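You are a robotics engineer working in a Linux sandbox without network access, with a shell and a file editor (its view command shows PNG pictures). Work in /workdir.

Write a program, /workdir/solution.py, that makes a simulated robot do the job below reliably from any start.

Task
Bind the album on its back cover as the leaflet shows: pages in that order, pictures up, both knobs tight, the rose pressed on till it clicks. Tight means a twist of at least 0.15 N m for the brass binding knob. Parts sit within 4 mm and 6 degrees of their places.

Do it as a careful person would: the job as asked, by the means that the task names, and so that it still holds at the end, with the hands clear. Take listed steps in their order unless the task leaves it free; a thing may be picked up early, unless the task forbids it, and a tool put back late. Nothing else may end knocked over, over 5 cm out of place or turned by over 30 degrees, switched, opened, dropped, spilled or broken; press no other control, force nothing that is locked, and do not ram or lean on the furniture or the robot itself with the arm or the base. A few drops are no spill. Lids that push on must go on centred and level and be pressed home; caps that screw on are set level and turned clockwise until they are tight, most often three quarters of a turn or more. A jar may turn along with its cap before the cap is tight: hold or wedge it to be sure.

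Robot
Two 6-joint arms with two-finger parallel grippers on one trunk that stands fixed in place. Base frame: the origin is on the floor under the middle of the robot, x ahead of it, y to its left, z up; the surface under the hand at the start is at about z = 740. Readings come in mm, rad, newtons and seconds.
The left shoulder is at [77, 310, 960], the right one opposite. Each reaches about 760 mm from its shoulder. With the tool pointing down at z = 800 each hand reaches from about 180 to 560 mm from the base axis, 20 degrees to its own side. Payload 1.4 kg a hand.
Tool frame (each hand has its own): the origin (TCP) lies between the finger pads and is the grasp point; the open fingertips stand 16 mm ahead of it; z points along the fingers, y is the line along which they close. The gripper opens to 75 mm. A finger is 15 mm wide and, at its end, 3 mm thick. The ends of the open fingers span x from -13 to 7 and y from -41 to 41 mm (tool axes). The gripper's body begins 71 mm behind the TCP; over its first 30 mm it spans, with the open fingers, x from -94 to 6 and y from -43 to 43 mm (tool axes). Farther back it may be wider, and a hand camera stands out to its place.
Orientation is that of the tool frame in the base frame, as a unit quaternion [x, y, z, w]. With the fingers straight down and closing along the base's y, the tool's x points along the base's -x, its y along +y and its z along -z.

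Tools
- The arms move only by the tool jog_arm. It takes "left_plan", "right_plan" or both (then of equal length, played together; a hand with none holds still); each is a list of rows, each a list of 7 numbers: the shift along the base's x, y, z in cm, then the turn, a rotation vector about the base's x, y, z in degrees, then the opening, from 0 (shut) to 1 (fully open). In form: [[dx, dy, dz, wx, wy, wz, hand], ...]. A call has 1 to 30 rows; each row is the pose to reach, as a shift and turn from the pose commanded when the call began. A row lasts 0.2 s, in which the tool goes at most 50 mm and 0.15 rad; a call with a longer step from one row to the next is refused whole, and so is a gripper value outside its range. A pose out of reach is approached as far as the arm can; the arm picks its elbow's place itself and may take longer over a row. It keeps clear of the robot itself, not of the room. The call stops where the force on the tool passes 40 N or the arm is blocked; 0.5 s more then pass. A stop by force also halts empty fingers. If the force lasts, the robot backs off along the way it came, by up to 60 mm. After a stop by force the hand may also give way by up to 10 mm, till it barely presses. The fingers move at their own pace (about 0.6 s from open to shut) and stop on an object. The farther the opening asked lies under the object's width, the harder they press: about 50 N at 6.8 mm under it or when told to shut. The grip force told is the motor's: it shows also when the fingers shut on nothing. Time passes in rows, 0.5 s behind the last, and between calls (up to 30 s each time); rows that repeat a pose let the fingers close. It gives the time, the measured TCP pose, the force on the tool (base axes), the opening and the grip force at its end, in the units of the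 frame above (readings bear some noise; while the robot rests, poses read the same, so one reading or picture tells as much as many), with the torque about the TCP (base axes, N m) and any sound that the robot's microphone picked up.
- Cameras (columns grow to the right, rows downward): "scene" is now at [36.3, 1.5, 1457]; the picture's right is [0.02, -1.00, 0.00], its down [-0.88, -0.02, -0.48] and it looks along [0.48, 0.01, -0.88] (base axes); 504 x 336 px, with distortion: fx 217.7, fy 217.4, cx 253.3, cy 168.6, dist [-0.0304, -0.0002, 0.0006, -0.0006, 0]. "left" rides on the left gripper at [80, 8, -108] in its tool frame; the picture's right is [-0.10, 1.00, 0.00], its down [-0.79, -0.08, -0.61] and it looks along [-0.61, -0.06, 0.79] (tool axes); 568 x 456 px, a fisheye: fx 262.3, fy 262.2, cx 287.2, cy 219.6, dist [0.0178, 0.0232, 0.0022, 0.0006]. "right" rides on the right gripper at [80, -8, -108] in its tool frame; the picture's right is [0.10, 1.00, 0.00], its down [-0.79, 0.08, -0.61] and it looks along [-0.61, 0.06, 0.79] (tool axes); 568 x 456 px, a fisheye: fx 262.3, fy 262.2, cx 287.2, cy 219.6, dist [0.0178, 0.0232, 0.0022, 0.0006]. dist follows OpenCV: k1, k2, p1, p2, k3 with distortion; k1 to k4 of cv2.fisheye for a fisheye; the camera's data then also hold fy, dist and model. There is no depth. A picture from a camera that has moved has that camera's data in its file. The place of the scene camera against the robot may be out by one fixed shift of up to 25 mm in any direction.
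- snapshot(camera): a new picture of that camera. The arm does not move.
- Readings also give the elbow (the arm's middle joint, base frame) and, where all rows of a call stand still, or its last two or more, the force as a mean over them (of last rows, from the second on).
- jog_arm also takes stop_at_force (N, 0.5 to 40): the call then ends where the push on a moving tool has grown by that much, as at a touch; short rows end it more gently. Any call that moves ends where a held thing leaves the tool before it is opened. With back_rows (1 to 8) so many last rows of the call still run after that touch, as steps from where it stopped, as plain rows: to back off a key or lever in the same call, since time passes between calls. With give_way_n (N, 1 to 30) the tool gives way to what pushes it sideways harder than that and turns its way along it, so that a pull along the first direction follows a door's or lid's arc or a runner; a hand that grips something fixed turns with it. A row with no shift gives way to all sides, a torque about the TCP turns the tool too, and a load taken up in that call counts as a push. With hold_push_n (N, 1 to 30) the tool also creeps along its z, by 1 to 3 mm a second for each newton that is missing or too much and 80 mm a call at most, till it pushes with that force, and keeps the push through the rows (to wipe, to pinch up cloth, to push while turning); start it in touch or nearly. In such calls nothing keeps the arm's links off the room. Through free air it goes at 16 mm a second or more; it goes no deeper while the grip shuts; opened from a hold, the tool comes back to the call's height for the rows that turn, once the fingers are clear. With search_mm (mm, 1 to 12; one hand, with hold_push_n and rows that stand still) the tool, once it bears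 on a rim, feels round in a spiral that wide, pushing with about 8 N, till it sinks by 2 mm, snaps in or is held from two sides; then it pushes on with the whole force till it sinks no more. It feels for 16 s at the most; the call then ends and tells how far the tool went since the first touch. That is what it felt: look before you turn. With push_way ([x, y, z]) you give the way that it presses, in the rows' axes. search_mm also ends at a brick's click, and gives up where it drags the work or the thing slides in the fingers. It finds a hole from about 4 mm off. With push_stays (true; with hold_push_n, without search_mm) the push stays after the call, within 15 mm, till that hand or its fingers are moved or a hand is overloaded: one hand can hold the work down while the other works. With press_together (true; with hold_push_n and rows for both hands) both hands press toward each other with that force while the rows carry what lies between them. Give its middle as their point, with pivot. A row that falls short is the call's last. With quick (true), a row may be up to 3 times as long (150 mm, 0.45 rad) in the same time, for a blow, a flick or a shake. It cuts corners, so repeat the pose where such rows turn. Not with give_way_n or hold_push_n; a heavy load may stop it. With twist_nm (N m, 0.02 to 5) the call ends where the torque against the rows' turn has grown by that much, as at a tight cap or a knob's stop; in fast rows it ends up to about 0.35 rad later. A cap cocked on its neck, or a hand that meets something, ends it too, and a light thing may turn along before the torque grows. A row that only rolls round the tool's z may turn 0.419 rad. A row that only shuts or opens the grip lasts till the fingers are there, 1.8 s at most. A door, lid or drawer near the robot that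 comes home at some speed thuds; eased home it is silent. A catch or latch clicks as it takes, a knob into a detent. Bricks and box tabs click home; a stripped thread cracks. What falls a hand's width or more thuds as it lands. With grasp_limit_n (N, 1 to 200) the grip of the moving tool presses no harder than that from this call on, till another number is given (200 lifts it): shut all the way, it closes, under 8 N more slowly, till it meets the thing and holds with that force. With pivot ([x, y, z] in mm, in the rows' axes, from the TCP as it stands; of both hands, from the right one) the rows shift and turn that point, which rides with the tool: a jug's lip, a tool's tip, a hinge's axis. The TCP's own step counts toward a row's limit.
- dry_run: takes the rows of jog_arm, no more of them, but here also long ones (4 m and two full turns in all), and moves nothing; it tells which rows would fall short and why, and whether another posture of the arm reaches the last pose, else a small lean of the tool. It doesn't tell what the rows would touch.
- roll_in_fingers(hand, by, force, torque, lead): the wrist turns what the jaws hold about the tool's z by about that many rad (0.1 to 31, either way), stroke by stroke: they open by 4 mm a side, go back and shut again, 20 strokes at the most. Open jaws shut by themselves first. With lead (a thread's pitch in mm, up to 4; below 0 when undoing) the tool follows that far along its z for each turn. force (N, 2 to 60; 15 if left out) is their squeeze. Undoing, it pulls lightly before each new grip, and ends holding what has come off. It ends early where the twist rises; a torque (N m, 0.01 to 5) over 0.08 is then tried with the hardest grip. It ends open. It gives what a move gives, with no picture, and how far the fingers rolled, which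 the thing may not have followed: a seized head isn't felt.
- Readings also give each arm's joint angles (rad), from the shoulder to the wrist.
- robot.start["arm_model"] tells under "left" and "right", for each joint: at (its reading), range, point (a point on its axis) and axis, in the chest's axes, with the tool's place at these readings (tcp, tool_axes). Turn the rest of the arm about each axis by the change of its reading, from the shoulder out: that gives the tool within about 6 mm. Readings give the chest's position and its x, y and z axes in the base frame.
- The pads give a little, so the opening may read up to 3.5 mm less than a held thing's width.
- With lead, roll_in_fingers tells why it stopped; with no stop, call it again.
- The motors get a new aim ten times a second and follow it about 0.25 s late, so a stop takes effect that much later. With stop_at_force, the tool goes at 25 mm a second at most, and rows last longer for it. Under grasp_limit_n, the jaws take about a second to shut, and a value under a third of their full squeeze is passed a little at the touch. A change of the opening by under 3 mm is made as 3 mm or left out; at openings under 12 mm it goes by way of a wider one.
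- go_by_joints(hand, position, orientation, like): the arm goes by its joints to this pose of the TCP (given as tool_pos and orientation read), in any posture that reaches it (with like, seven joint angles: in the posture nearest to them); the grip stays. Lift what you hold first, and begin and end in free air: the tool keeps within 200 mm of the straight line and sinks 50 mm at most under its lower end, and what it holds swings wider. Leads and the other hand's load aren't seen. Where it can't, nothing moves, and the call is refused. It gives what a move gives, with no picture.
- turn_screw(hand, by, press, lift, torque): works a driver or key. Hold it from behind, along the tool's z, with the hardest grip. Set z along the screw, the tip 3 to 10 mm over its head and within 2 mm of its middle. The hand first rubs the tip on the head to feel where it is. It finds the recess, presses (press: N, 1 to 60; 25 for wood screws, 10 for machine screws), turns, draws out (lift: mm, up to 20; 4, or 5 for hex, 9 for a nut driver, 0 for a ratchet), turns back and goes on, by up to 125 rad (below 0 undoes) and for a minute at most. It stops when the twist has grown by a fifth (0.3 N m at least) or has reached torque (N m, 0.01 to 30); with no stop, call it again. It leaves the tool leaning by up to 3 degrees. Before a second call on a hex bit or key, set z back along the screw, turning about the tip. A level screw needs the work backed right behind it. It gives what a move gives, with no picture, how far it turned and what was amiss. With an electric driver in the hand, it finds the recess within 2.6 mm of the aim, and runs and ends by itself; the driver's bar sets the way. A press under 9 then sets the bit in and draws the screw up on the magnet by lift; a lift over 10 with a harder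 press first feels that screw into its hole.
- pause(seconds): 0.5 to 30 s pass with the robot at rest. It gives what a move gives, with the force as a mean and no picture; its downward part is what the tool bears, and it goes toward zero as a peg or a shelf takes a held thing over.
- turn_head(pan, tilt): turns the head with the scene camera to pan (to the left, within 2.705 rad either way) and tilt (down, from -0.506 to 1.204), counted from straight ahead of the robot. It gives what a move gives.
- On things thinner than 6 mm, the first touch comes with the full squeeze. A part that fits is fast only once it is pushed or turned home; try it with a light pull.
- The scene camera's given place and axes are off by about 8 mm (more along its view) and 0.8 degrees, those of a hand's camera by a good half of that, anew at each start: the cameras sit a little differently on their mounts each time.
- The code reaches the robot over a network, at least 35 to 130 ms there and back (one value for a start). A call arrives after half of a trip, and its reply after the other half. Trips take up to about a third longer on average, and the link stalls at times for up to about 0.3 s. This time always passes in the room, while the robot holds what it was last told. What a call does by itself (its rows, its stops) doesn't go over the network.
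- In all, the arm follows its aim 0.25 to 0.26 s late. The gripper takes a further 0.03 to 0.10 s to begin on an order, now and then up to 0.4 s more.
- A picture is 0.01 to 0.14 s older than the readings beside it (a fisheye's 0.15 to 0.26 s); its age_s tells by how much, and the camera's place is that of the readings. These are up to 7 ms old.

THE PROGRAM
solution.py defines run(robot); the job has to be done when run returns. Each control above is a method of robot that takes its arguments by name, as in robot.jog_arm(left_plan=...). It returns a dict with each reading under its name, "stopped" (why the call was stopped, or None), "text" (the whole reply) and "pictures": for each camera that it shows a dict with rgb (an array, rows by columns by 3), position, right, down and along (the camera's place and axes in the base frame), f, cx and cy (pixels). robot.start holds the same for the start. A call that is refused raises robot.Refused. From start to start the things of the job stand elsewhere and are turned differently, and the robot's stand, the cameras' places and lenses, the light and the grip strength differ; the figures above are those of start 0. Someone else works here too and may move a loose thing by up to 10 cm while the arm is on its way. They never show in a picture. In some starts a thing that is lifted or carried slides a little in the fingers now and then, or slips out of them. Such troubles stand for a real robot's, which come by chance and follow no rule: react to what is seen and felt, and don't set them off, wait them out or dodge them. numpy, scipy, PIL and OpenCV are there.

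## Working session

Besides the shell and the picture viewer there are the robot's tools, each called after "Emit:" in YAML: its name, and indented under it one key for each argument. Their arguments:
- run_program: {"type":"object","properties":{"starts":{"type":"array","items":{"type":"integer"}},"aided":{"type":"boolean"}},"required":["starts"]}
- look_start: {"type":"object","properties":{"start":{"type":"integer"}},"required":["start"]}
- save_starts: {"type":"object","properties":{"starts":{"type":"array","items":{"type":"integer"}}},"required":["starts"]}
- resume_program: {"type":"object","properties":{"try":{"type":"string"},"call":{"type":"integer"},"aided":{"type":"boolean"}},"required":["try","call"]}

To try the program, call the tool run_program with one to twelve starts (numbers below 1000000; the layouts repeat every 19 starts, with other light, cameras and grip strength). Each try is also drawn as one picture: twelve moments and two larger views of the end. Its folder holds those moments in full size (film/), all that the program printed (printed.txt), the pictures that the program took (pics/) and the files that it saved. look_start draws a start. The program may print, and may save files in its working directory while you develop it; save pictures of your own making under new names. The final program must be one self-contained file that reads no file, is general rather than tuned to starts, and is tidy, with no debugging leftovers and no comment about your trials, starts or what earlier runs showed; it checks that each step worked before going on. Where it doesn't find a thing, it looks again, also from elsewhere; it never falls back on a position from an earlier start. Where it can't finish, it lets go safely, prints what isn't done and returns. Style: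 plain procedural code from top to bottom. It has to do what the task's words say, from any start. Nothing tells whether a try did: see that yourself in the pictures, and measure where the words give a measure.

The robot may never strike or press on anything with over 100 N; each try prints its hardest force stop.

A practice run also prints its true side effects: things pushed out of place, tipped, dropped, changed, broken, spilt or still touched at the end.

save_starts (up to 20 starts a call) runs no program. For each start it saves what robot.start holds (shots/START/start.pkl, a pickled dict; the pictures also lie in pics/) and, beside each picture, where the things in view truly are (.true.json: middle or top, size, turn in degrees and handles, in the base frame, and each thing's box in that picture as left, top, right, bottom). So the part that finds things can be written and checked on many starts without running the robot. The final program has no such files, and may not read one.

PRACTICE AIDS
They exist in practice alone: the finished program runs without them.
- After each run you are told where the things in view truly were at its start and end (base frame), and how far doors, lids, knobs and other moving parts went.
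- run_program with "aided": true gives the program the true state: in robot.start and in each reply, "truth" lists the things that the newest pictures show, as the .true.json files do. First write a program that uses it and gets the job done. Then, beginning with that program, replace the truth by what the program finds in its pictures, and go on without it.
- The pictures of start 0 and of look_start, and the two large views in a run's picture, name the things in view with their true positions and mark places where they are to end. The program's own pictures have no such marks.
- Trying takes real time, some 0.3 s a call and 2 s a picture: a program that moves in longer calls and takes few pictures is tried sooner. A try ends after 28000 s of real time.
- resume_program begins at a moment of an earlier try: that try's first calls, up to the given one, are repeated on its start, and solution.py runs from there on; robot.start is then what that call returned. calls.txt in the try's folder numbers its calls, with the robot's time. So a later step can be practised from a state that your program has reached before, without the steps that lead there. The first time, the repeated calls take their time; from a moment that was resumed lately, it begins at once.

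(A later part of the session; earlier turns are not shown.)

```bash
cd /workdir && cat src/a_head.py src/b_arm.py src/c_cam.py
```

```text
"""Bind the board album: thread pages and spacer rings on the posts, screw on the knobs, press on the rose.

Lengths are in mm. A pose is a 4x4 matrix. The hand cameras are located on the grid of the project board,
so all things are measured in one frame that does not depend on the arms' readings.
"""
import cv2
import numpy as np
from scipy.optimize import linprog
from scipy.spatial.transform import Rotation

SIDE = {"left": 1, "right": -1}
JOINTS = [0, 1, 3, 4, 5, 6]
STIFFNESS = np.array([80.0, 80, 80, 10, 10, 10])
OPENING = 75.0
TABLE_Z = 740.0
BOARD_Z = 748.0
BOARD_HALF = np.array([170.0, 420.0])
BOARD_FROM_JIG = np.array([-45.0, 0.0])
LABEL_AT, LABEL_HALF = np.array([-152.0, -368.0]), np.array([11.0, 44.0])
GRID = 20.0
WOOD = [0.15, -0.55], [0.5, -0.12]
TRAVEL_Z = 836.0
CLEAR_Z = 818.0
LAG = np.array([0, 0, 2.8])
NEAREST_X = 150.0
LEAFLET_SLOPE = 0.45
UP = np.array([0.0, 0.0, 1.0])
# Outline of a finger as its camera sees it: tool x, thickness outward from the pad, tool z.
FINGER = np.array([[9.7, 14, -35], [8.8, 6.3, -13.7], [6.9, 2.8, 16], [6.9, 0, 16], [-6.1, 0, 16], [-40.8, 0, -35]])

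# Points on the shut fingers, and on the gripper's body and camera, in the tool frame.
FINGER_POINTS = np.array([[x, side * y, z] for z, thick, xs in ((16, 3, (-6, 0, 7)), (8, 4, (-11, 7)), (0, 5, (-17, -4, 8)),
                                                               (-15, 7, (-27, -9, 9)), (-35, 14, (-41, -15, 10)))
                          for x in xs for y in (0.1, thick) for side in (-1, 1)])
BULK_POINTS = np.array([[x, y, -71.0] for x in (-94, -60, -27, 6) for y in (-45, 0, 45)]
                       + [[x, y, z] for x, z in ((58, -100), (80, -98), (100, -112)) for y in (-25, 0, 25)])
GRIP_STYLES = np.array([[pitch, lift] for pitch in (-30, -20, -10, 0, 5, 10, 15, 20, 25, 30, 35, 40) for lift in (0, 2.5)])
RELAY_COST = 6.0

JIG_HALF = np.array([68.0, 91.0])
COVER_HALF = np.array([57.5, 80.0])
COVER_SLAB = 4.0
HOLES = np.array([[32.0, 63.0], [-32.0, 63.0]])
# A post is a shaft with a collar, over which it narrows to its tip. Heights are above the board.
SHAFT_RADIUS, COLLAR_RADIUS, TIP_RADIUS = 2.4, 3.0, 2.0
COLLAR_Z, POST_TOP = 41.5, 48.5
# A knob starts this high on its thread, which has a lead of 1 mm. It is turned this far as it is set on,
# and in the end to this twist (N m).
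THREAD_START, FIRST_TURN, TIGHT = 5.7, 60, 0.24
PLAQUE_AT = np.array([0.0, -25.0])
PLAQUE_HALF = np.array([30.0, 25.0])
# The rose as two flat balls: height of the middle, radius and half thickness.
BLOSSOM, ROSE_BASE = (12.5, 17.5, 6.5), (3.0, 9.0, 4.0)
# A part's pose has its origin in the middle of its underside. tint is its colour against the board's.
# ledges are where it can catch on its way down: height above the board, play, and how far it sinks once past.
PAGE = dict(count=1, half=np.array([54.0, 76.0]), slab=3.0, plaque=11.0, height=11.0, hole=4.0, grip_z=4.5, room=22,
            ledges=[(POST_TOP, 2.0, 2), (COLLAR_Z, 1.0, 2)])
PARTS = {
    "red page": dict(PAGE, tint=(0.8, -0.07)),
    "teal page": dict(PAGE, tint=(-0.58, 0.0)),
    "yellow page": dict(PAGE, tint=(0.25, -0.9)),
    "front cover": dict(PAGE, half=COVER_HALF, slab=4.0, plaque=12.0, height=18.0, hole=3.5, grip_z=5.5, tint=(0.29, 0.42),
                        ledges=[(POST_TOP, 1.5, 2), (COLLAR_Z, 0.5, 2)]),
    "ring": dict(count=6, radius=9.0, height=8.0, rim=(8.9, 0.8, 7.2), bore=(3.5, 7.2, 7.2), grip_z=1.5, room=14, rights_from=45,
                 ledges=[(POST_TOP, 1.6, 2), (COLLAR_Z, 0.6, 2)]),
    "knob": dict(count=2, radius=12.0, height=12.0, rim=(11.5, 0.0, 10.6), grip_z=2.5, room=16, rights_from=45,
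                 ledges=[(POST_TOP, 1.3, 0.9)]),
    "rose": dict(count=1, radius=17.5, height=20.0, grip_z=5.0, room=20, rights_from=10, ledges=[(55.0, 2.2, 2.5)]),
}
FLAT_DOUBT = [1.5, 1.5, 0.02, 0.02, 0.02, 0.02]

arms = {}
world = dict(loose=[], placed=[])


class Setback(Exception):
    """A step didn't work and has to be taken up anew."""


def require(condition, trouble):
    if not condition:
        raise Setback(trouble)


# ---------------------------------------------------------------- poses

def pose(place, yaw=0.0):
    T = np.eye(4)
    T[:3, :3] = Rotation.from_euler("z", yaw, degrees=True).as_matrix()
    T[:3, 3] = place
    return T


def hand_pose(place, yaw, pitch=0.0):
    """Fingers down, leaning by pitch so that they point away from the camera's side."""
    T = pose(place, yaw)
    T[:3, :3] = T[:3, :3] @ Rotation.from_euler("y", 180 - pitch, degrees=True).as_matrix()
    return T


def nudge(T, step):
    """Shift a pose by step[:3] and turn it about its own origin by the rotation vector step[3:]."""
    N = T.copy()
    N[:3, 3] += step[:3]
    if len(step) == 6:
        N[:3, :3] = Rotation.from_rotvec(step[3:]).as_matrix() @ T[:3, :3]
    return N


def gap(T, T0):
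    """The step that nudges T0 to T."""
    return np.r_[T[:3, 3] - T0[:3, 3], Rotation.from_matrix(T[:3, :3] @ T0[:3, :3].T).as_rotvec()]


def apply(T, points):
    return np.asarray(points, float) @ T[:3, :3].T + T[:3, 3]


def inverse(T):
    return np.linalg.inv(T)


def frame(axes, place):
    u, _, vt = np.linalg.svd(np.array(axes, float).T)
    T = np.eye(4)
    T[:3, :3] = u @ vt
    T[:3, 3] = place
    return T


def length(v):
    return np.linalg.norm(v, axis=-1)


def wrap(angle, period=360.0):
    return (angle + period / 2) % period - period / 2


def yaw_of(T):
    return np.degrees(np.arctan2(T[1, 0], T[0, 0]))


def tilt_of(T):
    return np.degrees(np.arccos(np.clip(T[2, 2], -1, 1)))


# ---------------------------------------------------------------- arm model

def set_up_arm(start, hand):
    model = start["arm_model"][hand]
    chest = np.array(start["chest position"], float)
    axes = np.array(model["axis"])[JOINTS]
    arm = dict(hand=hand, at=np.array(model["at"])[JOINTS], limits=np.array(model["range"])[JOINTS],
               points=np.array(model["point"])[JOINTS] + chest, axes=axes / length(axes)[:, None],
               home=frame(model["tool_axes"], model["tcp"] + chest), opening=OPENING,
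               samples=[], errors=0 * ERROR_PRIOR, doubt=np.diag(ERROR_PRIOR ** 2), local=None, load=None, parked=False)
    arm["told_mount"] = arm["mount"] = told_mount(hand)
    measure_links(arm)
    arms[hand] = arm
    note_readings(start)
    arm["command"] = arm["read"]


def told_mount(hand):
    place = np.array([80.0, 8 * SIDE[hand], -108])
    along = np.array([0, 0, -4.0]) - place
    along /= length(along)
    right = np.array([place[1], -place[0], 0]) / -length(place[:2])
    return frame([right, np.cross(along, right), along], place)


def note_readings(reply):
    world["clicks"] = world.get("clicks", 0) + any(word in str(reply.get("heard")) for word in ("snap", "click"))
    for hand, arm in arms.items():
        T = np.eye(4)
        T[:3, :3] = Rotation.from_quat(reply[hand + "_orientation"]).as_matrix()
        T[:3, 3] = reply[hand + "_tool_pos"]
        arm.update(read=T, q=np.array(reply[hand + "_joint angles"])[JOINTS], width=reply[hand + "_gripper_width"],
                   force=np.array(reply.get(hand + "_mean force", reply[hand + "_force"])),
                   moment=np.array(reply[hand + "_moment"]))


def kinematics(arm, q):
    """Tool pose, Jacobian and joint places at joint angles q."""
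    R, t = np.eye(3), np.zeros(3)
    axes, places = np.empty((6, 3)), np.empty((6, 3))
    turns = Rotation.from_rotvec(arm["axes"] * (q - arm["at"])[:, None]).as_matrix()
    for j, (axis, point, turn) in enumerate(zip(arm["axes"], arm["points"], turns)):
        axes[j], places[j] = R @ axis, R @ point + t
        t = t + R @ (point - turn @ point)
        R = R @ turn
    T = np.eye(4)
    T[:3, :3], T[:3, 3] = R, t
    T = T @ arm["home"]
    return T, np.vstack([np.cross(axes, T[:3, 3] - places).T, axes.T]), places


def measure_links(arm):
    """The arm's links in its own plane, as complex numbers, with the arm pointing ahead and the tool down."""
    q = arm["at"] * [0, 1, 1, 1, 0, 0] + [0, 0, 0, 0, np.pi / 2, 0]
    T, jacobian, _ = kinematics(arm, q)
    q[3] += np.arctan2(T[0, 2], -T[2, 2]) * np.sign(jacobian[4, 3])
    T, jacobian, places = kinematics(arm, q)
    wrist = np.r_[places[5, :2], places[4, 2]]
    flat = np.vstack([places[:4], wrist])[:, [0, 2]] @ [1, 1j]
    arm.update(square_q=q, square=T[:3, :3], wrist=apply(inverse(T), wrist), shoulder=flat[1] - flat[0].real,
               links=np.diff(flat[1:]), signs=np.sign(jacobian[[5, 4, 4, 4, 3, 5], range(6)]))


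def solve_joints(arm, T):
    """Joint angles that put the tool at a pose, or at each of a stack of poses; NaN where it is out of reach."""
    poses = np.reshape(T, (-1, 4, 4))
    wrist = poses[:, :3, :3] @ arm["wrist"] + poses[:, :3, 3]
    out = (wrist[:, :2] - arm["points"][0, :2]) @ [1, 1j]
    facing = Rotation.from_rotvec(-np.angle(out)[:, None] * UP)
    pitch, lean, roll = (facing * Rotation.from_matrix(poses[:, :3, :3] @ arm["square"].T)).as_euler("YXZ").T
    upper, fore, drop = arm["links"]
    span = np.abs(out) + 1j * wrist[:, 2] - drop * np.exp(-1j * pitch) - arm["shoulder"]
    cosine = (np.abs(span) ** 2 - abs(upper) ** 2 - abs(fore) ** 2) / (2 * abs(upper) * abs(fore))
    elbow = np.arccos(np.clip(cosine, -1, 1)) + np.angle(fore / upper)
    shoulder = np.angle((upper + fore * np.exp(-1j * elbow)) / span)
    turns = np.stack([np.angle(out), shoulder, elbow, pitch - shoulder - elbow, lean, roll], 1)
    q = arm["square_q"] + turns * arm["signs"]
    q[(np.abs(cosine) > 1) | np.any((q < arm["limits"][:, 0]) | (q > arm["limits"][:, 1]), 1)] = np.nan
    return q.reshape(*np.shape(T)[:-2], 6)


# Joint offsets, sag of four joints under gravity, place of the base, what is left of the camera's mounting,
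# and shifts that grow with each joint's angle.
ERROR_PRIOR = np.r_[np.radians([1.5, 1, 1, 4, 4, 4]), 0.02, 0.02, 0.05, 0.05, 15, 15, 8, 1, 1, 1, np.radians([0.4] * 3),
                    np.repeat([12, 12, 12, 12, 6, 1], 3)]
ERROR_NOISE = np.r_[0.8, 0.8, 0.8, np.radians([0.2] * 3)]


def error_terms(arm, q):
    """How each error of the arm moves the true tool away from where it is read."""
    T, jacobian, places = kinematics(arm, q)
    lever = np.cross(jacobian[3:].T, apply(T, [-44, 0, -130]) - places)[:, 2] / 1000
    shift = np.eye(6)[:, :3]
    return np.hstack([jacobian, (jacobian * lever)[:, 1:5], shift, np.kron(np.eye(2), T[:3, :3]),
                      np.kron(q - [0, 0.7, 1.2, 1, np.pi / 2, 0], shift)])


def reading_error(arm, q):
    error = error_terms(arm, q) @ arm["errors"]
    if arm["local"] is not None:
        near_q, rest = arm["local"]
        error = error + rest * np.exp(-np.sum((q - near_q) ** 2) / 0.3)
    return error


def true_tool(arm):
    return nudge(arm["read"], reading_error(arm, arm["q"]))


def command_for(arm, T):
    """The pose to command so that the true tool stands at T, or None where that is out of reach."""
    command = T
    for _ in range(4):
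        q = solve_joints(arm, command)
        if np.isnan(q[0]):
            return None
        last, command = command, nudge(T, -reading_error(arm, q))
    return last


def learn_errors(arm):
    """Fit the arm's errors to all camera poses measured so far."""
    information, pull = np.diag(ERROR_PRIOR ** -2), 0
    to_tool = inverse(arm["mount"])
    for q, terms, read, camera in arm["samples"]:
        error = gap(camera @ to_tool, read)
        weighted = terms.T / ERROR_NOISE ** 2
        information, pull = information + weighted @ terms, pull + weighted @ error
    arm["doubt"] = np.linalg.inv(information)
    arm["errors"] = arm["doubt"] @ pull
    arm["local"] = q, error - terms @ arm["errors"]


# ---------------------------------------------------------------- moving

def send(robot, arm, commands, opening=None, **options):
    """Play commanded poses. Returns whether they were played to the end."""
    if opening is not None:
        arm["opening"] = float(np.clip(opening, 0, OPENING))
    for first in range(0, len(commands), 30):
        part = commands[first:first + 30]
        steps = [gap(T, arm["command"]) for T in part]
        rows = [[float(v) for v in (*(s[:3] / 10), *np.degrees(s[3:]), arm["opening"] / OPENING)] for s in steps]
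        reply = robot.jog_arm(**{arm["hand"] + "_plan": rows}, **options)
        note_readings(reply)
        arm["stopped"] = reply["stopped"] or ""
        whole = not arm["stopped"] and "out of reach" not in reply["text"]
        arm["command"] = part[-1] if whole else arm["read"]
        if arm["load"] and ("left the tool" in arm["stopped"] or arm["width"] < arm["load"]["width"] - 6):
            thing, arm["load"] = arm["load"], None
            world["lost"] = thing["kind"], (true_tool(arm) @ thing["in_hand"] @ pose(UP * PARTS[thing["kind"]]["height"] / 2))[:3, 3]
            raise Setback(f"the {thing['kind']} slipped out of the fingers")
        if not whole:
            return False
    return True


def fill_rows(start, poses, stride=45.0):
    """Put poses in between, so that no row is too long."""
    rows = []
    for T in poses:
        step = gap(T, start)
        count = int(max(length(step[:3]) / stride, length(step[3:]) / 0.14)) + 1
        rows += [nudge(start, step * k / count) for k in range(1, count + 1)]
        start = T
    return rows


def hand_outline(arm):
    """Outer points of the hand and of what it holds, in the tool frame."""
    points = [FINGER_POINTS + np.sign(FINGER_POINTS) * [0, arm["opening"] / 2, 0], BULK_POINTS]
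    if arm["load"]:
        for T, half, radius, _ in blocks_of(dict(arm["load"], pose=arm["load"]["in_hand"])):
            points.append(apply(T, [[x, y, 0] * np.r_[half + radius, 0] for x in (-1, 1) for y in (-1, 1)]))
    return np.vstack(points)


def keep_clear(arm, command, wall=True):
    """Raise a commanded pose over the album and draw it back from the leaflet, within the arm's reach."""
    q = solve_joints(arm, command)
    points = apply(nudge(command, reading_error(arm, arm["q"] if np.isnan(q[0]) else q)), hand_outline(arm))
    rise = max(0, CLEAR_Z - points[:, 2].min())
    back = max(0, beyond_leaflet(points + rise * UP).max() + 12) if wall and "board" in world else 0
    command = nudge(command, [-back, 0, rise])
    inward = np.r_[arm["points"][0, :2] - command[:2, 3], 0]
    for pull in range(0, 60, 5):
        T = nudge(command, inward * pull / length(inward))
        if solve_joints(arm, T)[2] > 0.4:
            return T
    return command


def swing(arm, T0, T1):
    """Poses from T0 to T1 along the joints, no lower than the line between the ends."""
    q0, q1 = solve_joints(arm, np.array([T0, T1]))
    q0 = arm["q"] if np.isnan(q0[0]) else q0
    count = int(max(length(gap(T1, T0)[:3]) / 36, np.abs(q1 - q0).max() / 0.11)) + 1
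    poses = [T0]
    for share in np.arange(1, count) / count:
        T = kinematics(arm, q0 + share * (q1 - q0))[0]
        T[2, 3] = max(T[2, 3], T0[2, 3] + share * (T1[2, 3] - T0[2, 3]))
        poses.append(T)
< truncated lines 349-431 >
    return np.stack([x / radius * np.sin(angle), y / radius * np.sin(angle), np.cos(angle)], -1)


def on_plane(camera, rays, z):
    ways = rays @ camera[:3, :3].T
    return camera[:3, 3] + ways * ((z - camera[2, 3]) / np.minimum(ways[..., 2], -1e-3))[..., None]


def blur(image, sigma):
    return cv2.GaussianBlur(image, (0, 0), sigma)


def sample(image, pixels, smooth=False):
    pixels = pixels.astype(np.float32)
    return cv2.remap(image, pixels[..., 0], pixels[..., 1], cv2.INTER_CUBIC if smooth else cv2.INTER_LINEAR)


def plane_points(low, high, z, step):
    """A raster on a level plane; its rows run along x, its columns along y."""
    x, y = np.meshgrid(*map(np.arange, low[:2], high[:2], np.ones(2) * step), indexing="ij")
    return np.stack([x, y, np.full(x.shape, z)], -1)


def take_picture(robot, camera):
    pic = dict(robot.snapshot(camera=camera)["pictures"][camera], camera=camera)
    pic["pose"] = frame([pic["right"], pic["down"], pic["along"]], pic["position"])
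    pic["colour"] = pic["rgb"].astype(np.float32)
    pic["grey"] = pic["colour"] @ np.array([0.3, 0.55, 0.15], np.float32)
    return pic


def tint_of(colour):
    """Red over green and blue over green, as logarithms: this hardly changes in a shadow."""
    return np.log((np.maximum(colour[..., [0, 2]], 0) + 4) / (np.maximum(colour[..., 1:2], 0) + 4))


def gripper_mask(pic, arm):
    """The pixels that the gripper leaves free."""
    free = np.ones(pic["grey"].shape, np.uint8)
    shapes = [np.array([[x, y, z] for x in (-94, 6) for y in (-48, 48) for z in (-71, -101)], float)]
    for side in (-1, 1):
        outline = np.vstack([FINGER, [[10, 27, -71], [-66, 0, -71], [10, 0, -71]]])
        outline[:, 1] = side * (arm["width"] / 2 + outline[:, 1])
        shapes += [outline[1:6], outline[[0, 1, 5, 6, 7, 8]]]
    for shape in shapes:
        hull = cv2.convexHull(np.round(project(pic, shape, arm["mount"])).astype(np.int32))
        cv2.fillConvexPoly(free, hull, 0)
    free[int(project(pic, [6, 0, -71], arm["mount"])[1]):] = 0
    free &= arm["rays"][..., 2] > 0.47
    return cv2.erode(free, np.ones((5, 5)), borderValue=0) > 0


def find_edges(image, pixels, normals, reach, way=None):
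    """For each point the strongest step in the image along its normal: offset in pixels, and height."""
    offsets = np.arange(-reach - 1, reach + 1.1, 0.5)
    profile = sample(image, pixels[:, None] + offsets[None, :, None] * normals[:, None], True)
    steps = (profile[:, 2:] - profile[:, :-2]).reshape(len(pixels), len(offsets) - 2, -1)
    steps = length(steps) if way is None else np.einsum("nkc,nc->nk", steps, way)
    offsets = offsets[1:-1]
    peaks = (steps[:, 1:-1] >= steps[:, :-2]) & (steps[:, 1:-1] > steps[:, 2:])
    merit = np.where(peaks, steps[:, 1:-1] * np.exp(-0.5 * (offsets[1:-1] / reach) ** 2), 0)
    n, k = np.arange(len(pixels)), merit.argmax(1) + 1
    a, b, c = steps[n, k - 1], steps[n, k], steps[n, k + 1]
    fine = np.clip((a - c) / np.minimum(2 * (a - 2 * b + c), -1e-9), -0.5, 0.5)
    return offsets[k] + 0.5 * fine, np.where(merit.max(1) > 0, b, 0)


def outline_pixels(pic, points, outward, tangents, camera=None):
    """Where outline points show in the picture, and the outward normal there."""
    pixels = project(pic, points, camera)
    along = project(pic, points + 0.1 * tangents, camera) - pixels
    normals = np.stack([along[:, 1], -along[:, 0]], 1) / length(along)[:, None]
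    side = np.sum(normals * (project(pic, points + 0.1 * outward, camera) - pixels), 1)
    return pixels, normals * np.where(side < 0, -1, 1)[:, None]


def robust_step(jacobian, offsets, weights, prior, away, scale):
    """Least squares with little weight for outliers; away is how far the estimate is from its prior."""
    step = np.zeros(jacobian.shape[1])
    for spread in scale * np.array([4, 2, 1.4, 1, 1]):
        w = weights / (1 + ((offsets - jacobian @ step) / spread) ** 2) ** 2 / scale ** 2
        step = np.linalg.solve(jacobian.T @ (jacobian * w[:, None]) + prior, jacobian.T @ (w * offsets) - prior @ away)
    return step


def calibrate_mount(arm, pics):
    """Find where the camera sits on its hand from the outline of the open fingers."""
    points, outward, tangents = [], [], []
    for side in (-1, 1):
        corners = FINGER * [1, side, 1] + [0, side * OPENING / 2, 0]
        for a, b, count, out in zip(corners, corners[1:], (8, 10, 3, 4, 14), (side, side, 0, -side, -side)):
            shares = np.linspace(0.15, 0.85, count) if count > 3 else np.full(count, 0.5)
            points += [a + (b - a) * s for s in shares]
            tangents += [b - a] * count
            outward += [[0, out, 0] if out else [1, 0, 0]] * count
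    points, outward, tangents = np.array(points), np.array(outward, float), np.array(tangents)
    pic, told = pics[0], arm["told_mount"]
    grey = np.mean([p["grey"] for p in pics], 0)
    _, normals = outline_pixels(pic, points, outward, tangents, told)
    shifts = np.stack(np.meshgrid(np.arange(-9, 9.1, 0.6), np.arange(-9, 9.1, 0.6), np.arange(-18, 18.1, 1.2)), -1)
    shifts = shifts.reshape(-1, 3) @ told[:3, :3].T
    pixels = project(pic, points - shifts[:, None], told)
    level = np.log(blur(grey, 1) + 10)
    contrast = sample(level, pixels + 1.5 * normals) - sample(level, pixels - 1.5 * normals)
    mount = nudge(told, shifts[np.clip(contrast, -0.1, 0.5).sum(1).argmax()])
    prior = np.diag(np.r_[[10.0] * 3, np.radians([0.15] * 3)] ** -2)
    for reach in (4, 3, 2, 2):
        pixels, normals = outline_pixels(pic, points, outward, tangents, mount)
        offsets, heights = find_edges(blur(grey, 0.6), pixels, normals, reach, np.ones((len(points), 1)))
        jacobian = np.stack([np.sum((project(pic, points, nudge(mount, d)) - pixels) * normals, 1) / 1e-4
                             for d in np.eye(6) * 1e-4], 1)
        mount = nudge(mount, robust_step(jacobian, offsets, heights > 2.5, prior, gap(mount, told), 0.5))
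    arm["mount"] = mount
    return np.mean((np.abs(offsets) < 1) & (heights > 2.5)) > 0.6


# ---------------------------------------------------------------- locating a hand camera on the board's grid

def board_pixels(pic, arm, camera):
    """The pixels that show bare board. Also notes the board's tint in the picture."""
    spots = on_plane(camera, arm["rays"], BOARD_Z)
    inside = np.all(np.abs(spots[..., :2] - world["board"]) < BOARD_HALF, -1) & pic["free"]
    near = length(spots - camera[:3, 3]) < 2.4 * (camera[2, 3] - BOARD_Z)
    tint, light = tint_of(blur(pic["colour"], 1.5)), blur(pic["grey"], 3)
    expected = arm.get("tint", np.array([-0.05, -0.05]))
    like = inside & (length(tint - expected) < (0.12 if "tint" in arm else 0.4))
    pic["tint"] = expected
    if like.sum() < 500:
        return like & False
    counts, xs, ys = np.histogram2d(*tint[like].T, bins=80, range=[[-0.8, 0.8]] * 2, weights=light[like] ** 2)
    i, j = np.unravel_index(blur(counts, 1).argmax(), counts.shape)
    pic["tint"] = np.median(tint[like & (length(tint - [xs[i] + 0.01, ys[j] + 0.01]) < 0.08)], 0)
    bare = inside & near & (length(tint - pic["tint"]) < 0.11)
    bare &= np.hypot(*np.gradient(np.log(blur(pic["grey"], 1.3) + 4))) < 0.035
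    if bare.any():
        bare &= light > 0.4 * np.percentile(light[bare], 70)
    bare = cv2.morphologyEx(bare.astype(np.uint8), cv2.MORPH_CLOSE, np.ones((3, 3)))
    return cv2.erode(bare, np.ones((7, 7))) > 0


def line_image(pic, bare, sigma):
    """Thin bright lines on the bare board, and the noise in that image."""
    mask = bare.astype(np.float32)
    fine, wide = (blur(pic["grey"] * mask, s) / (blur(mask, s) + 1e-3) for s in (sigma, 2.5 * sigma))
    lines = (fine - wide) * mask
    noise = 1.48 * np.median(np.abs(lines[bare])) + 1e-3
    return np.clip(lines, -4 * noise, 4 * noise).astype(np.float32), noise


def search_grid_attitude(pic, arm, camera, bare, span):
    """The tilt, turn and height of the camera that make the grid square and of the right size."""
    lines, _ = line_image(pic, bare, 1.0)
    spots = on_plane(camera, arm["rays"][bare], BOARD_Z)
    middle = np.average(spots, 0, length(spots - camera[:3, 3]) ** -4)
    raster = plane_points(middle - 128, middle + 127.5, BOARD_Z, 1.0)
    window = np.exp(-0.5 * (length(raster - middle) / 75) ** 2).astype(np.float32)
    turns, scales = np.meshgrid(np.radians(np.arange(-span, span + 0.1, 0.4)), np.arange(0.87, 1.15, 0.007))

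    def squareness(tilt_x, tilt_y):
        tilted = nudge(camera, np.radians([0, 0, 0, tilt_x, tilt_y, 0]))
        image = cv2.copyMakeBorder(sample(lines, project(pic, raster, tilted)) * window, 0, 256, 0, 256, 0)
        spectrum = np.fft.fftshift(length(cv2.dft(image, flags=cv2.DFT_COMPLEX_OUTPUT)))
        score = sum(sample(spectrum, 256 + (512 * order / GRID / scales)[..., None] * np.dstack([np.sin(a), np.cos(a)]))
                    for order in (2, 3, 4) for a in (turns, turns + np.pi / 2))
        best = np.unravel_index(score.argmax(), score.shape)
        return score[best], tilt_x, tilt_y, turns[best], scales[best]

    tilts = np.arange(-span, span + 0.1, 2)
    best = max(squareness(a, b) for a in tilts for b in tilts)
    for step in (1, 0.5):
        best = max(squareness(best[1] + a * step, best[2] + b * step) for a in (-1, 0, 1) for b in (-1, 0, 1))
    _, tilt_x, tilt_y, turn, scale = best
    camera = nudge(camera, np.radians([0, 0, 0, tilt_x, tilt_y, 0]))
    return nudge(camera, np.array([0, 0, (camera[2, 3] - BOARD_Z) * (1 / scale - 1), 0, 0, -turn]))


def fit_grid(pic, arm, camera, bare, prior):
    """Refine the camera's pose on the grid lines. Returns it and how far the lines stand out of the noise."""
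    corner = world["board"] - BOARD_HALF
    rays = arm["rays"][bare]
    light = blur(pic["grey"], 3)[bare]
    spots = on_plane(camera, rays, BOARD_Z)
    votes = line_image(pic, bare, 1.0)[0][bare] * length(spots - camera[:3, 3]) ** -2
    for axis in (0, 1):
        phase = np.bincount(((spots[:, axis] - corner[axis]) * 4 // 1).astype(int) % 80, votes, 80)
        phase = np.convolve(np.tile(phase, 3), np.hanning(13), "same")[80:160]
        camera = nudge(camera, -np.eye(3)[axis] * wrap((phase.argmax() + 0.5) / 4, GRID))
    first = camera
    for sigma, rounds in ((2.2, 3), (1.4, 3), (0.9, 5)):
        lines, noise = line_image(pic, bare, sigma)
        lines, noise = lines[bare], noise * 3.5 * sigma
        narrow, wide = np.hypot(sigma, 0.9), np.hypot(2.5 * sigma, 0.9)
        for _ in range(rounds):
            spots = on_plane(camera, rays, BOARD_Z)
            sight = spots - camera[:3, 3]
            model, jacobian = 0, 0
            for axis in (0, 1):
                normal = np.eye(3)[axis] - np.outer(sight[:, axis] / sight[:, 2], UP)
                zoom = pic["f"] / length(sight) / length(normal)
                off = wrap(spots[:, axis] - corner[axis], GRID) * zoom
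                a, b = (np.exp(-0.5 * (off / s) ** 2) / s for s in (narrow, wide))
                model = model + light * zoom * (a - b)
                slope = light * zoom ** 2 * off * (b / wide ** 2 - a / narrow ** 2)
                jacobian = jacobian + slope[:, None] * np.hstack([normal, np.cross(sight, normal)])
            gain = model @ lines / (model @ model)
            if gain <= 0:
                return camera, 0.0
            jacobian = jacobian * gain / noise
            camera = nudge(camera, np.linalg.solve(jacobian.T @ jacobian + prior, jacobian.T @ (lines - gain * model)
                                                   / noise - prior @ gap(camera, first)))
    return camera, gain * length(model) / noise


# Lightness at half weight and two colour differences, so that a part's edge outweighs its shadow's.
EDGE_CHANNELS = np.array([[1 / 6, 1, 0], [1 / 6, -1, -1], [1 / 6, 0, 1]], np.float32)
GRID_PRIOR = np.diag(np.r_[3, 3, 2, np.radians([0.6] * 3)] ** -2)


def hand_picture(robot, arm):
    pic = take_picture(robot, arm["hand"])
    if "rays" not in arm:
        arm["rays"] = fisheye_rays(pic)
    pic.update(read=pic["pose"] @ inverse(arm["told_mount"]), q=arm["q"], free=gripper_mask(pic, arm))
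    pic["read"][:3, 3] = arm["read"][:3, 3]
    pic["edges"] = blur(np.sqrt(pic["colour"] + 2), 0.6) @ EDGE_CHANNELS
    pic["pose"] = nudge(pic["read"], reading_error(arm, arm["q"])) @ arm["mount"]
    return pic


def keep_sample(arm, pic):
    arm["samples"].append((pic["q"], error_terms(arm, pic["q"]), pic["read"], pic["pose"]))
    arm["tint"] = pic["tint"]
    learn_errors(arm)


def pick_cell(pic, camera, expected, doubt):
    """The grid repeats. Shift the camera by whole cells, so that the board's edges and the back cover show in their places."""
    raster = plane_points(world["board"] - BOARD_HALF - 60, world["board"] + BOARD_HALF + 60, BOARD_Z, 4.0)
    pixels, ways = project(pic, raster, camera), camera[:3, 3] - raster
    seen = (sample(pic["free"].astype(np.float32), pixels) > 0.99) & (ways[..., 2] > 0.45 * length(ways))
    colour = sample(blur(pic["colour"], 1), pixels)
    tint = tint_of(colour) - pic["tint"]
    board, wood = seen & (length(tint * [1, 0.6]) < 0.045), seen & within(tint, *WOOD)
    board &= colour[..., 1] > 0.5 * np.median(colour[board, 1]) if board.any() else False

    def misfit(shift):
        places = raster[board] + shift
        wrong = np.sum((off_board(places) > 4) | (box_distance(places[:, :2] - world["jig"], COVER_HALF) < -4))
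        wrong += np.sum(off_board(raster[wood] + shift) < -4)
        return wrong / 10 + 3 * np.log1p(((camera[:2, 3] + shift[:2] - expected[:2, 3]) / (doubt[:2] + 2)) ** 2 / 2).sum()

    shifts = plane_points([-GRID] * 2, [GRID + 1] * 2, 0, GRID).reshape(-1, 3)
    trace("cell", np.sort([misfit(s) for s in shifts])[:3], min(shifts, key=misfit), level=3)
    return nudge(camera, min(shifts, key=misfit))


def look(robot, arm):
    """A picture of a hand's camera with its true pose. "located" tells whether the grid confirmed that pose."""
    pic = hand_picture(robot, arm)
    expected = pic["pose"]
    terms = error_terms(arm, arm["q"])
    doubt = np.sqrt(np.diag(terms @ arm["doubt"] @ terms.T) + ERROR_NOISE ** 2)
    bare = board_pixels(pic, arm, expected)
    pic["located"] = False
    if bare.sum() > 2500:
        starts = [lambda: expected, lambda: search_grid_attitude(pic, arm, expected, bare, 2)]
        for start in starts[::-1] if doubt[3:].max() > 0.008 else starts:
            camera, score = fit_grid(pic, arm, start(), bare, GRID_PRIOR)
            if score > 10:
                camera = pick_cell(pic, camera, expected, doubt)
            change = np.abs(gap(camera, expected))
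            trace("look", score, change * D6, doubt * D6, level=3)
            if score > 10 and np.all(change < np.r_[7, 7, 7, [0.025] * 3] + 4 * doubt * [1, 1, 1, 0.5, 0.5, 0.5]):
                pic.update(pose=camera, located=True)
                keep_sample(arm, pic)
                break
    pic["tool"] = pic["pose"] @ inverse(arm["mount"])
    return pic
```

```bash
cd /workdir && sed -n 195,260p src/b_arm.py && sed -n 1,30p src/c_cam.py && cat src/d_setup.py src/dev.py
```

```text
    q0, q1 = solve_joints(arm, np.array([T0, T1]))
    q0 = arm["q"] if np.isnan(q0[0]) else q0
    count = int(max(length(gap(T1, T0)[:3]) / 36, np.abs(q1 - q0).max() / 0.11)) + 1
    poses = [T0]
    for share in np.arange(1, count) / count:
        T = kinematics(arm, q0 + share * (q1 - q0))[0]
        T[2, 3] = max(T[2, 3], T0[2, 3] + share * (T1[2, 3] - T0[2, 3]))
        poses.append(T)
    return poses + [T1]


def travel(robot, arm, T, opening=None):
    """Rise, swing across and sink to the true pose T, with the other arm out of the way. Returns whether it got there."""
    end = command_for(arm, T)
    if end is None:
        return False
    for other in arms.values():
        if other is not arm and not other["parked"] and "board" in world:
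            arm["parked"] = True
            park(robot, other)
    arm["parked"] = False
    for _ in range(3):
        start, over = keep_clear(arm, arm["command"], False), keep_clear(arm, end, False)
        way = [keep_clear(arm, T) for T in swing(arm, start, over)]
        whole = send(robot, arm, fill_rows(arm["command"], [start, *way, over, over, end]), opening)
        lag = gap(arm["read"], arm["command"])
        if arm["stopped"] or whole and length(lag[:3]) < 14 and length(lag[3:]) < 0.035:
            return whole
        arm["command"] = arm["read"]
    return False


def park(robot, arm):
    side = SIDE[arm["hand"]]
    arm["parked"] = travel(robot, arm, hand_pose([270, 430 * side, 960], 20 * side), OPENING)


def slide(robot, arm, step, opening=None, **options):
    """Shift the tool in a straight line from where it is commanded. Returns whether it went all the way."""
    return send(robot, arm, fill_rows(arm["command"], [nudge(arm["command"], step)], 15), opening, **options)


def set_fingers(robot, arm, opening, **options):
    send(robot, arm, [arm["command"]] * 2, opening, **options)


def come_down(robot, arm, command, point, **options):
    """Sink onto a commanded pose, always by the same stroke, so that the joints' friction acts alike each time."""
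    out = np.r_[command[:2, 3] - arm["points"][0, :2], 0]
    turn = 0.045 * out / length(out) + 0.03 * UP
    high = nudge(command, 18 * UP)
    rocked = nudge(high, np.r_[np.cross(turn, high[:3, 3] - apply(high, point)), turn])
    rows = fill_rows(arm["command"], [rocked, rocked] + [nudge(command, z * UP) for z in (18, 12, 7, 3, 0)])
    return send(robot, arm, rows, **options)


def pressing(arm, command, force):
    """The command under which the soft joints press straight down with this force, while the tool stays where it is."""
    q = solve_joints(arm, command)
    T, jacobian, _ = kinematics(arm, arm["q"] if np.isnan(q[0]) else q)
    return nudge(command, jacobian @ (jacobian[2] * -force / 1000 / STIFFNESS))


# ---------------------------------------------------------------- cameras

def project(pic, points, camera=None):
    camera = pic["pose"] if camera is None else camera
    p = (np.asarray(points, float) - camera[:3, 3]) @ camera[:3, :3]
    k = pic["dist"]
    if pic["model"] == "fisheye":
        radius = np.hypot(p[..., 0], p[..., 1]) + 1e-9
        angle = np.arctan2(radius, p[..., 2])
        a2 = angle ** 2
        scale = angle * (1 + a2 * (k[0] + a2 * (k[1] + a2 * (k[2] + a2 * k[3])))) / radius
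        x, y = p[..., 0] * scale, p[..., 1] * scale
    else:
        depth = np.maximum(p[..., 2], 1e-3)
        a, b = p[..., 0] / depth, p[..., 1] / depth
        r2 = np.minimum(a * a + b * b, 4)
        scale = 1 + r2 * (k[0] + r2 * (k[1] + r2 * k[4]))
        x = a * scale + 2 * k[2] * a * b + k[3] * (r2 + 2 * a * a)
        y = b * scale + k[2] * (r2 + 2 * b * b) + 2 * k[3] * a * b
    return np.stack([pic["f"] * x + pic["cx"], pic["fy"] * y + pic["cy"]], -1)


def fisheye_rays(pic):
    rows, columns = pic["rgb"].shape[:2]
    x, y = np.meshgrid((np.arange(columns) - pic["cx"]) / pic["f"], (np.arange(rows) - pic["cy"]) / pic["fy"])
    radius = np.hypot(x, y) + 1e-9
    table = np.linspace(0, 1.6, 2000)
    angle = np.interp(radius, table * np.polyval([*pic["dist"][::-1], 1], table ** 2), table)
    return np.stack([x / radius * np.sin(angle), y / radius * np.sin(angle), np.cos(angle)], -1)

# ---------------------------------------------------------------- getting to know the place

def bearing_to(arm, place):
    out = np.asarray(place)[:2] - arm["points"][0, :2]
    return np.degrees(np.arctan2(out[1], out[0]))


def back_cover_match(pic, middle, reach, step):
    """The place near middle that looks most like the dark back cover in its four light brackets."""
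    half = np.array([80.0, 102.0])
    raster = plane_points(middle - reach - half, middle + reach + half, BOARD_Z + 4, step)
    pixels = project(pic, raster)
    image = np.log(sample(pic["grey"], pixels) + 10)
    x, y = np.abs(plane_points(-half, half + step / 2, 0, step)[..., :2]).transpose(2, 0, 1)
    template = np.where((x < 57.5) & (y < 80), -1.0, np.where((x > 33) & (x < 68) & (y > 56) & (y < 91), 0.3, 0))
    if "free" in pic:
        seen = sample(pic["free"].astype(np.float32), pixels) > 0.99
        image = np.where(seen, image, np.median(image[seen]) - 0.4)
    score = cv2.matchTemplate(image.astype(np.float32), template.astype(np.float32), cv2.TM_CCOEFF_NORMED)
    i, j = np.unravel_index(score.argmax(), score.shape)
    return raster[i, j, :2] + half, score[i, j]


def find_back_cover(robot):
    for pan, tilt in ((0.15, 1.0), (-0.2, 0.9), (0.5, 0.9)):
        robot.turn_head(pan=pan, tilt=tilt)
        place, score = back_cover_match(take_picture(robot, "scene"), np.array([480.0, 50.0]), np.array([200, 400]), 2.5)
        if score > 0.6:
            world["jig"], world["board"] = place, place + BOARD_FROM_JIG
            return True
    return False


def view_pose(arm, place, turn, height, back):
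    """A pose that looks at place with the hand turned from its bearing; the fingers stay behind the place."""
    yaw = bearing_to(arm, place) + turn
    ahead = np.array([np.cos(np.radians(yaw)), np.sin(np.radians(yaw))])
    for pitch in (0, 10, 20, 30, 40):
        spot = np.asarray(place)[:2] + ahead * (back - 2.5 * pitch)
        T = hand_pose([*spot, height], yaw, pitch)
        q = solve_joints(arm, T)
        if q[2] > 0.6 and q[3] < 1.48:
            return T
    return None


def calibrate(robot, arm):
    """Look at the back cover from several sides, to tie the arm's readings and its camera to the board."""
    pics = []
    for turn in (0, 45, -45, 20, -20, 65, -65):
        T = view_pose(arm, world["jig"], turn, 900, 30)
        if T is None or not travel(robot, arm, T, OPENING):
            continue
        pic = hand_picture(robot, arm)
        bare = board_pixels(pic, arm, pic["pose"])
        if bare.sum() < 5000:
            continue
        pic["pose"] = search_grid_attitude(pic, arm, pic["pose"], bare, 4 if pics else 8)
        place, match = back_cover_match(pic, world["jig"], 60, 1.0)
        if match < 0.6:
            continue
        if not any(other["samples"] for other in arms.values()):
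            world["jig"], world["board"] = place, place + BOARD_FROM_JIG
        pic["pose"] = nudge(pic["pose"], np.r_[world["jig"] - place, 0])
        bare = board_pixels(pic, arm, pic["pose"])
        pic["pose"], score = fit_grid(pic, arm, pic["pose"], bare, GRID_PRIOR / 10)
        trace("calibrate", arm["hand"], turn, match, score)
        if score < 10:
            continue
        pic["located"] = True
        pics.append(pic)
        mounted = calibrate_mount(arm, pics)
        keep_sample(arm, pic)
        if len(pics) >= 3 and mounted:
            return pics
    return None


def survey(robot, arm):
    """Pictures of the arm's side of the board."""
    pics = []
    for dx, dy, pitch in ((-110, 150, 0), (-110, 350, 0), (20, 380, 20), (20, 150, 20)):
        place = np.maximum(world["jig"] + [dx, dy * SIDE[arm["hand"]]], [320, -np.inf])
        poses = [hand_pose([place[0] - back, place[1], 910], bearing_to(arm, place) / 2, pitch) for back in range(0, 200, 20)]
        for T, q in zip(poses, solve_joints(arm, np.array(poses))):
            if q[2] > 0.6:
                if travel(robot, arm, T, 0):
                    pics.append(look(robot, arm))
                break
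    return pics


# ---- development only
import pickle, time
np.set_printoptions(precision=2, suppress=True, linewidth=220)
LOG = []
LAST = {}
VERBOSE = 0
TRACE = []
def trace(*a, level=1):
    a = ['[%d %.0fs]' % (len(LOG), LAST.get('t', 0)), *[round(float(x), 2) if isinstance(x, (float, np.floating)) else x for x in a]]
    TRACE.append(' '.join(map(str, a)))
    if level <= VERBOSE: print(*a, flush=True)
class Logged:
    def __init__(self, robot):
        self.r = robot; self.start = robot.start; self.Refused = robot.Refused; LAST.update(robot.start)
    def __getattr__(self, name):
        def call(**k):
            try: r = getattr(self.r, name)(**k)
            except self.r.Refused as e:
                LOG.append((name, k, 'refused ' + str(e))); trace('REFUSED', name, e); raise
            LOG.append((name, k, r)); LAST.update(r)
            if r.get('stopped'): trace('STOPPED', r['stopped'][:90], level=0 if 'left the' in r['stopped'] else 1)
            for ln in r['text'].split('\n'):
                if name != 'dry_run' and any(w in ln for w in ('out of reach', 'sound', 'heard', 'micro')): trace('TEXT', ln[:200])
            return r
        return call
def truth(name):
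    return [t for t in LAST.get('truth', []) if name in t['name']]
_run = run
def run(robot):
    t0 = time.process_time()
    try: _run(Logged(robot))
    finally:
        trace('cpu', time.process_time() - t0)
        if not getattr(robot, 'is_replay', False) is True: 
            pickle.dump((robot.start, LOG), open('log.pkl', 'wb')); open('trace.txt', 'w').write('\n'.join(TRACE) + '\n')
def resume(robot, name):
    a, w = pickle.load(open(f'/workdir/dev/state_{name}.pkl', 'rb')); arms.update(a); world.update(w)
    for kind in PARTS: PARTS[kind]["grips"] = make_grips(kind)
    note_readings(robot.start)
D6 = np.array([1, 1, 1, 57.3, 57.3, 57.3])
def tk(name, near):
    ts = truth(name)
    if not ts: return None
    t = min(ts, key=lambda t: length(np.array(t['centre']) - near))
    return np.array(t['centre']), t['yaw'], t['tilt']
```

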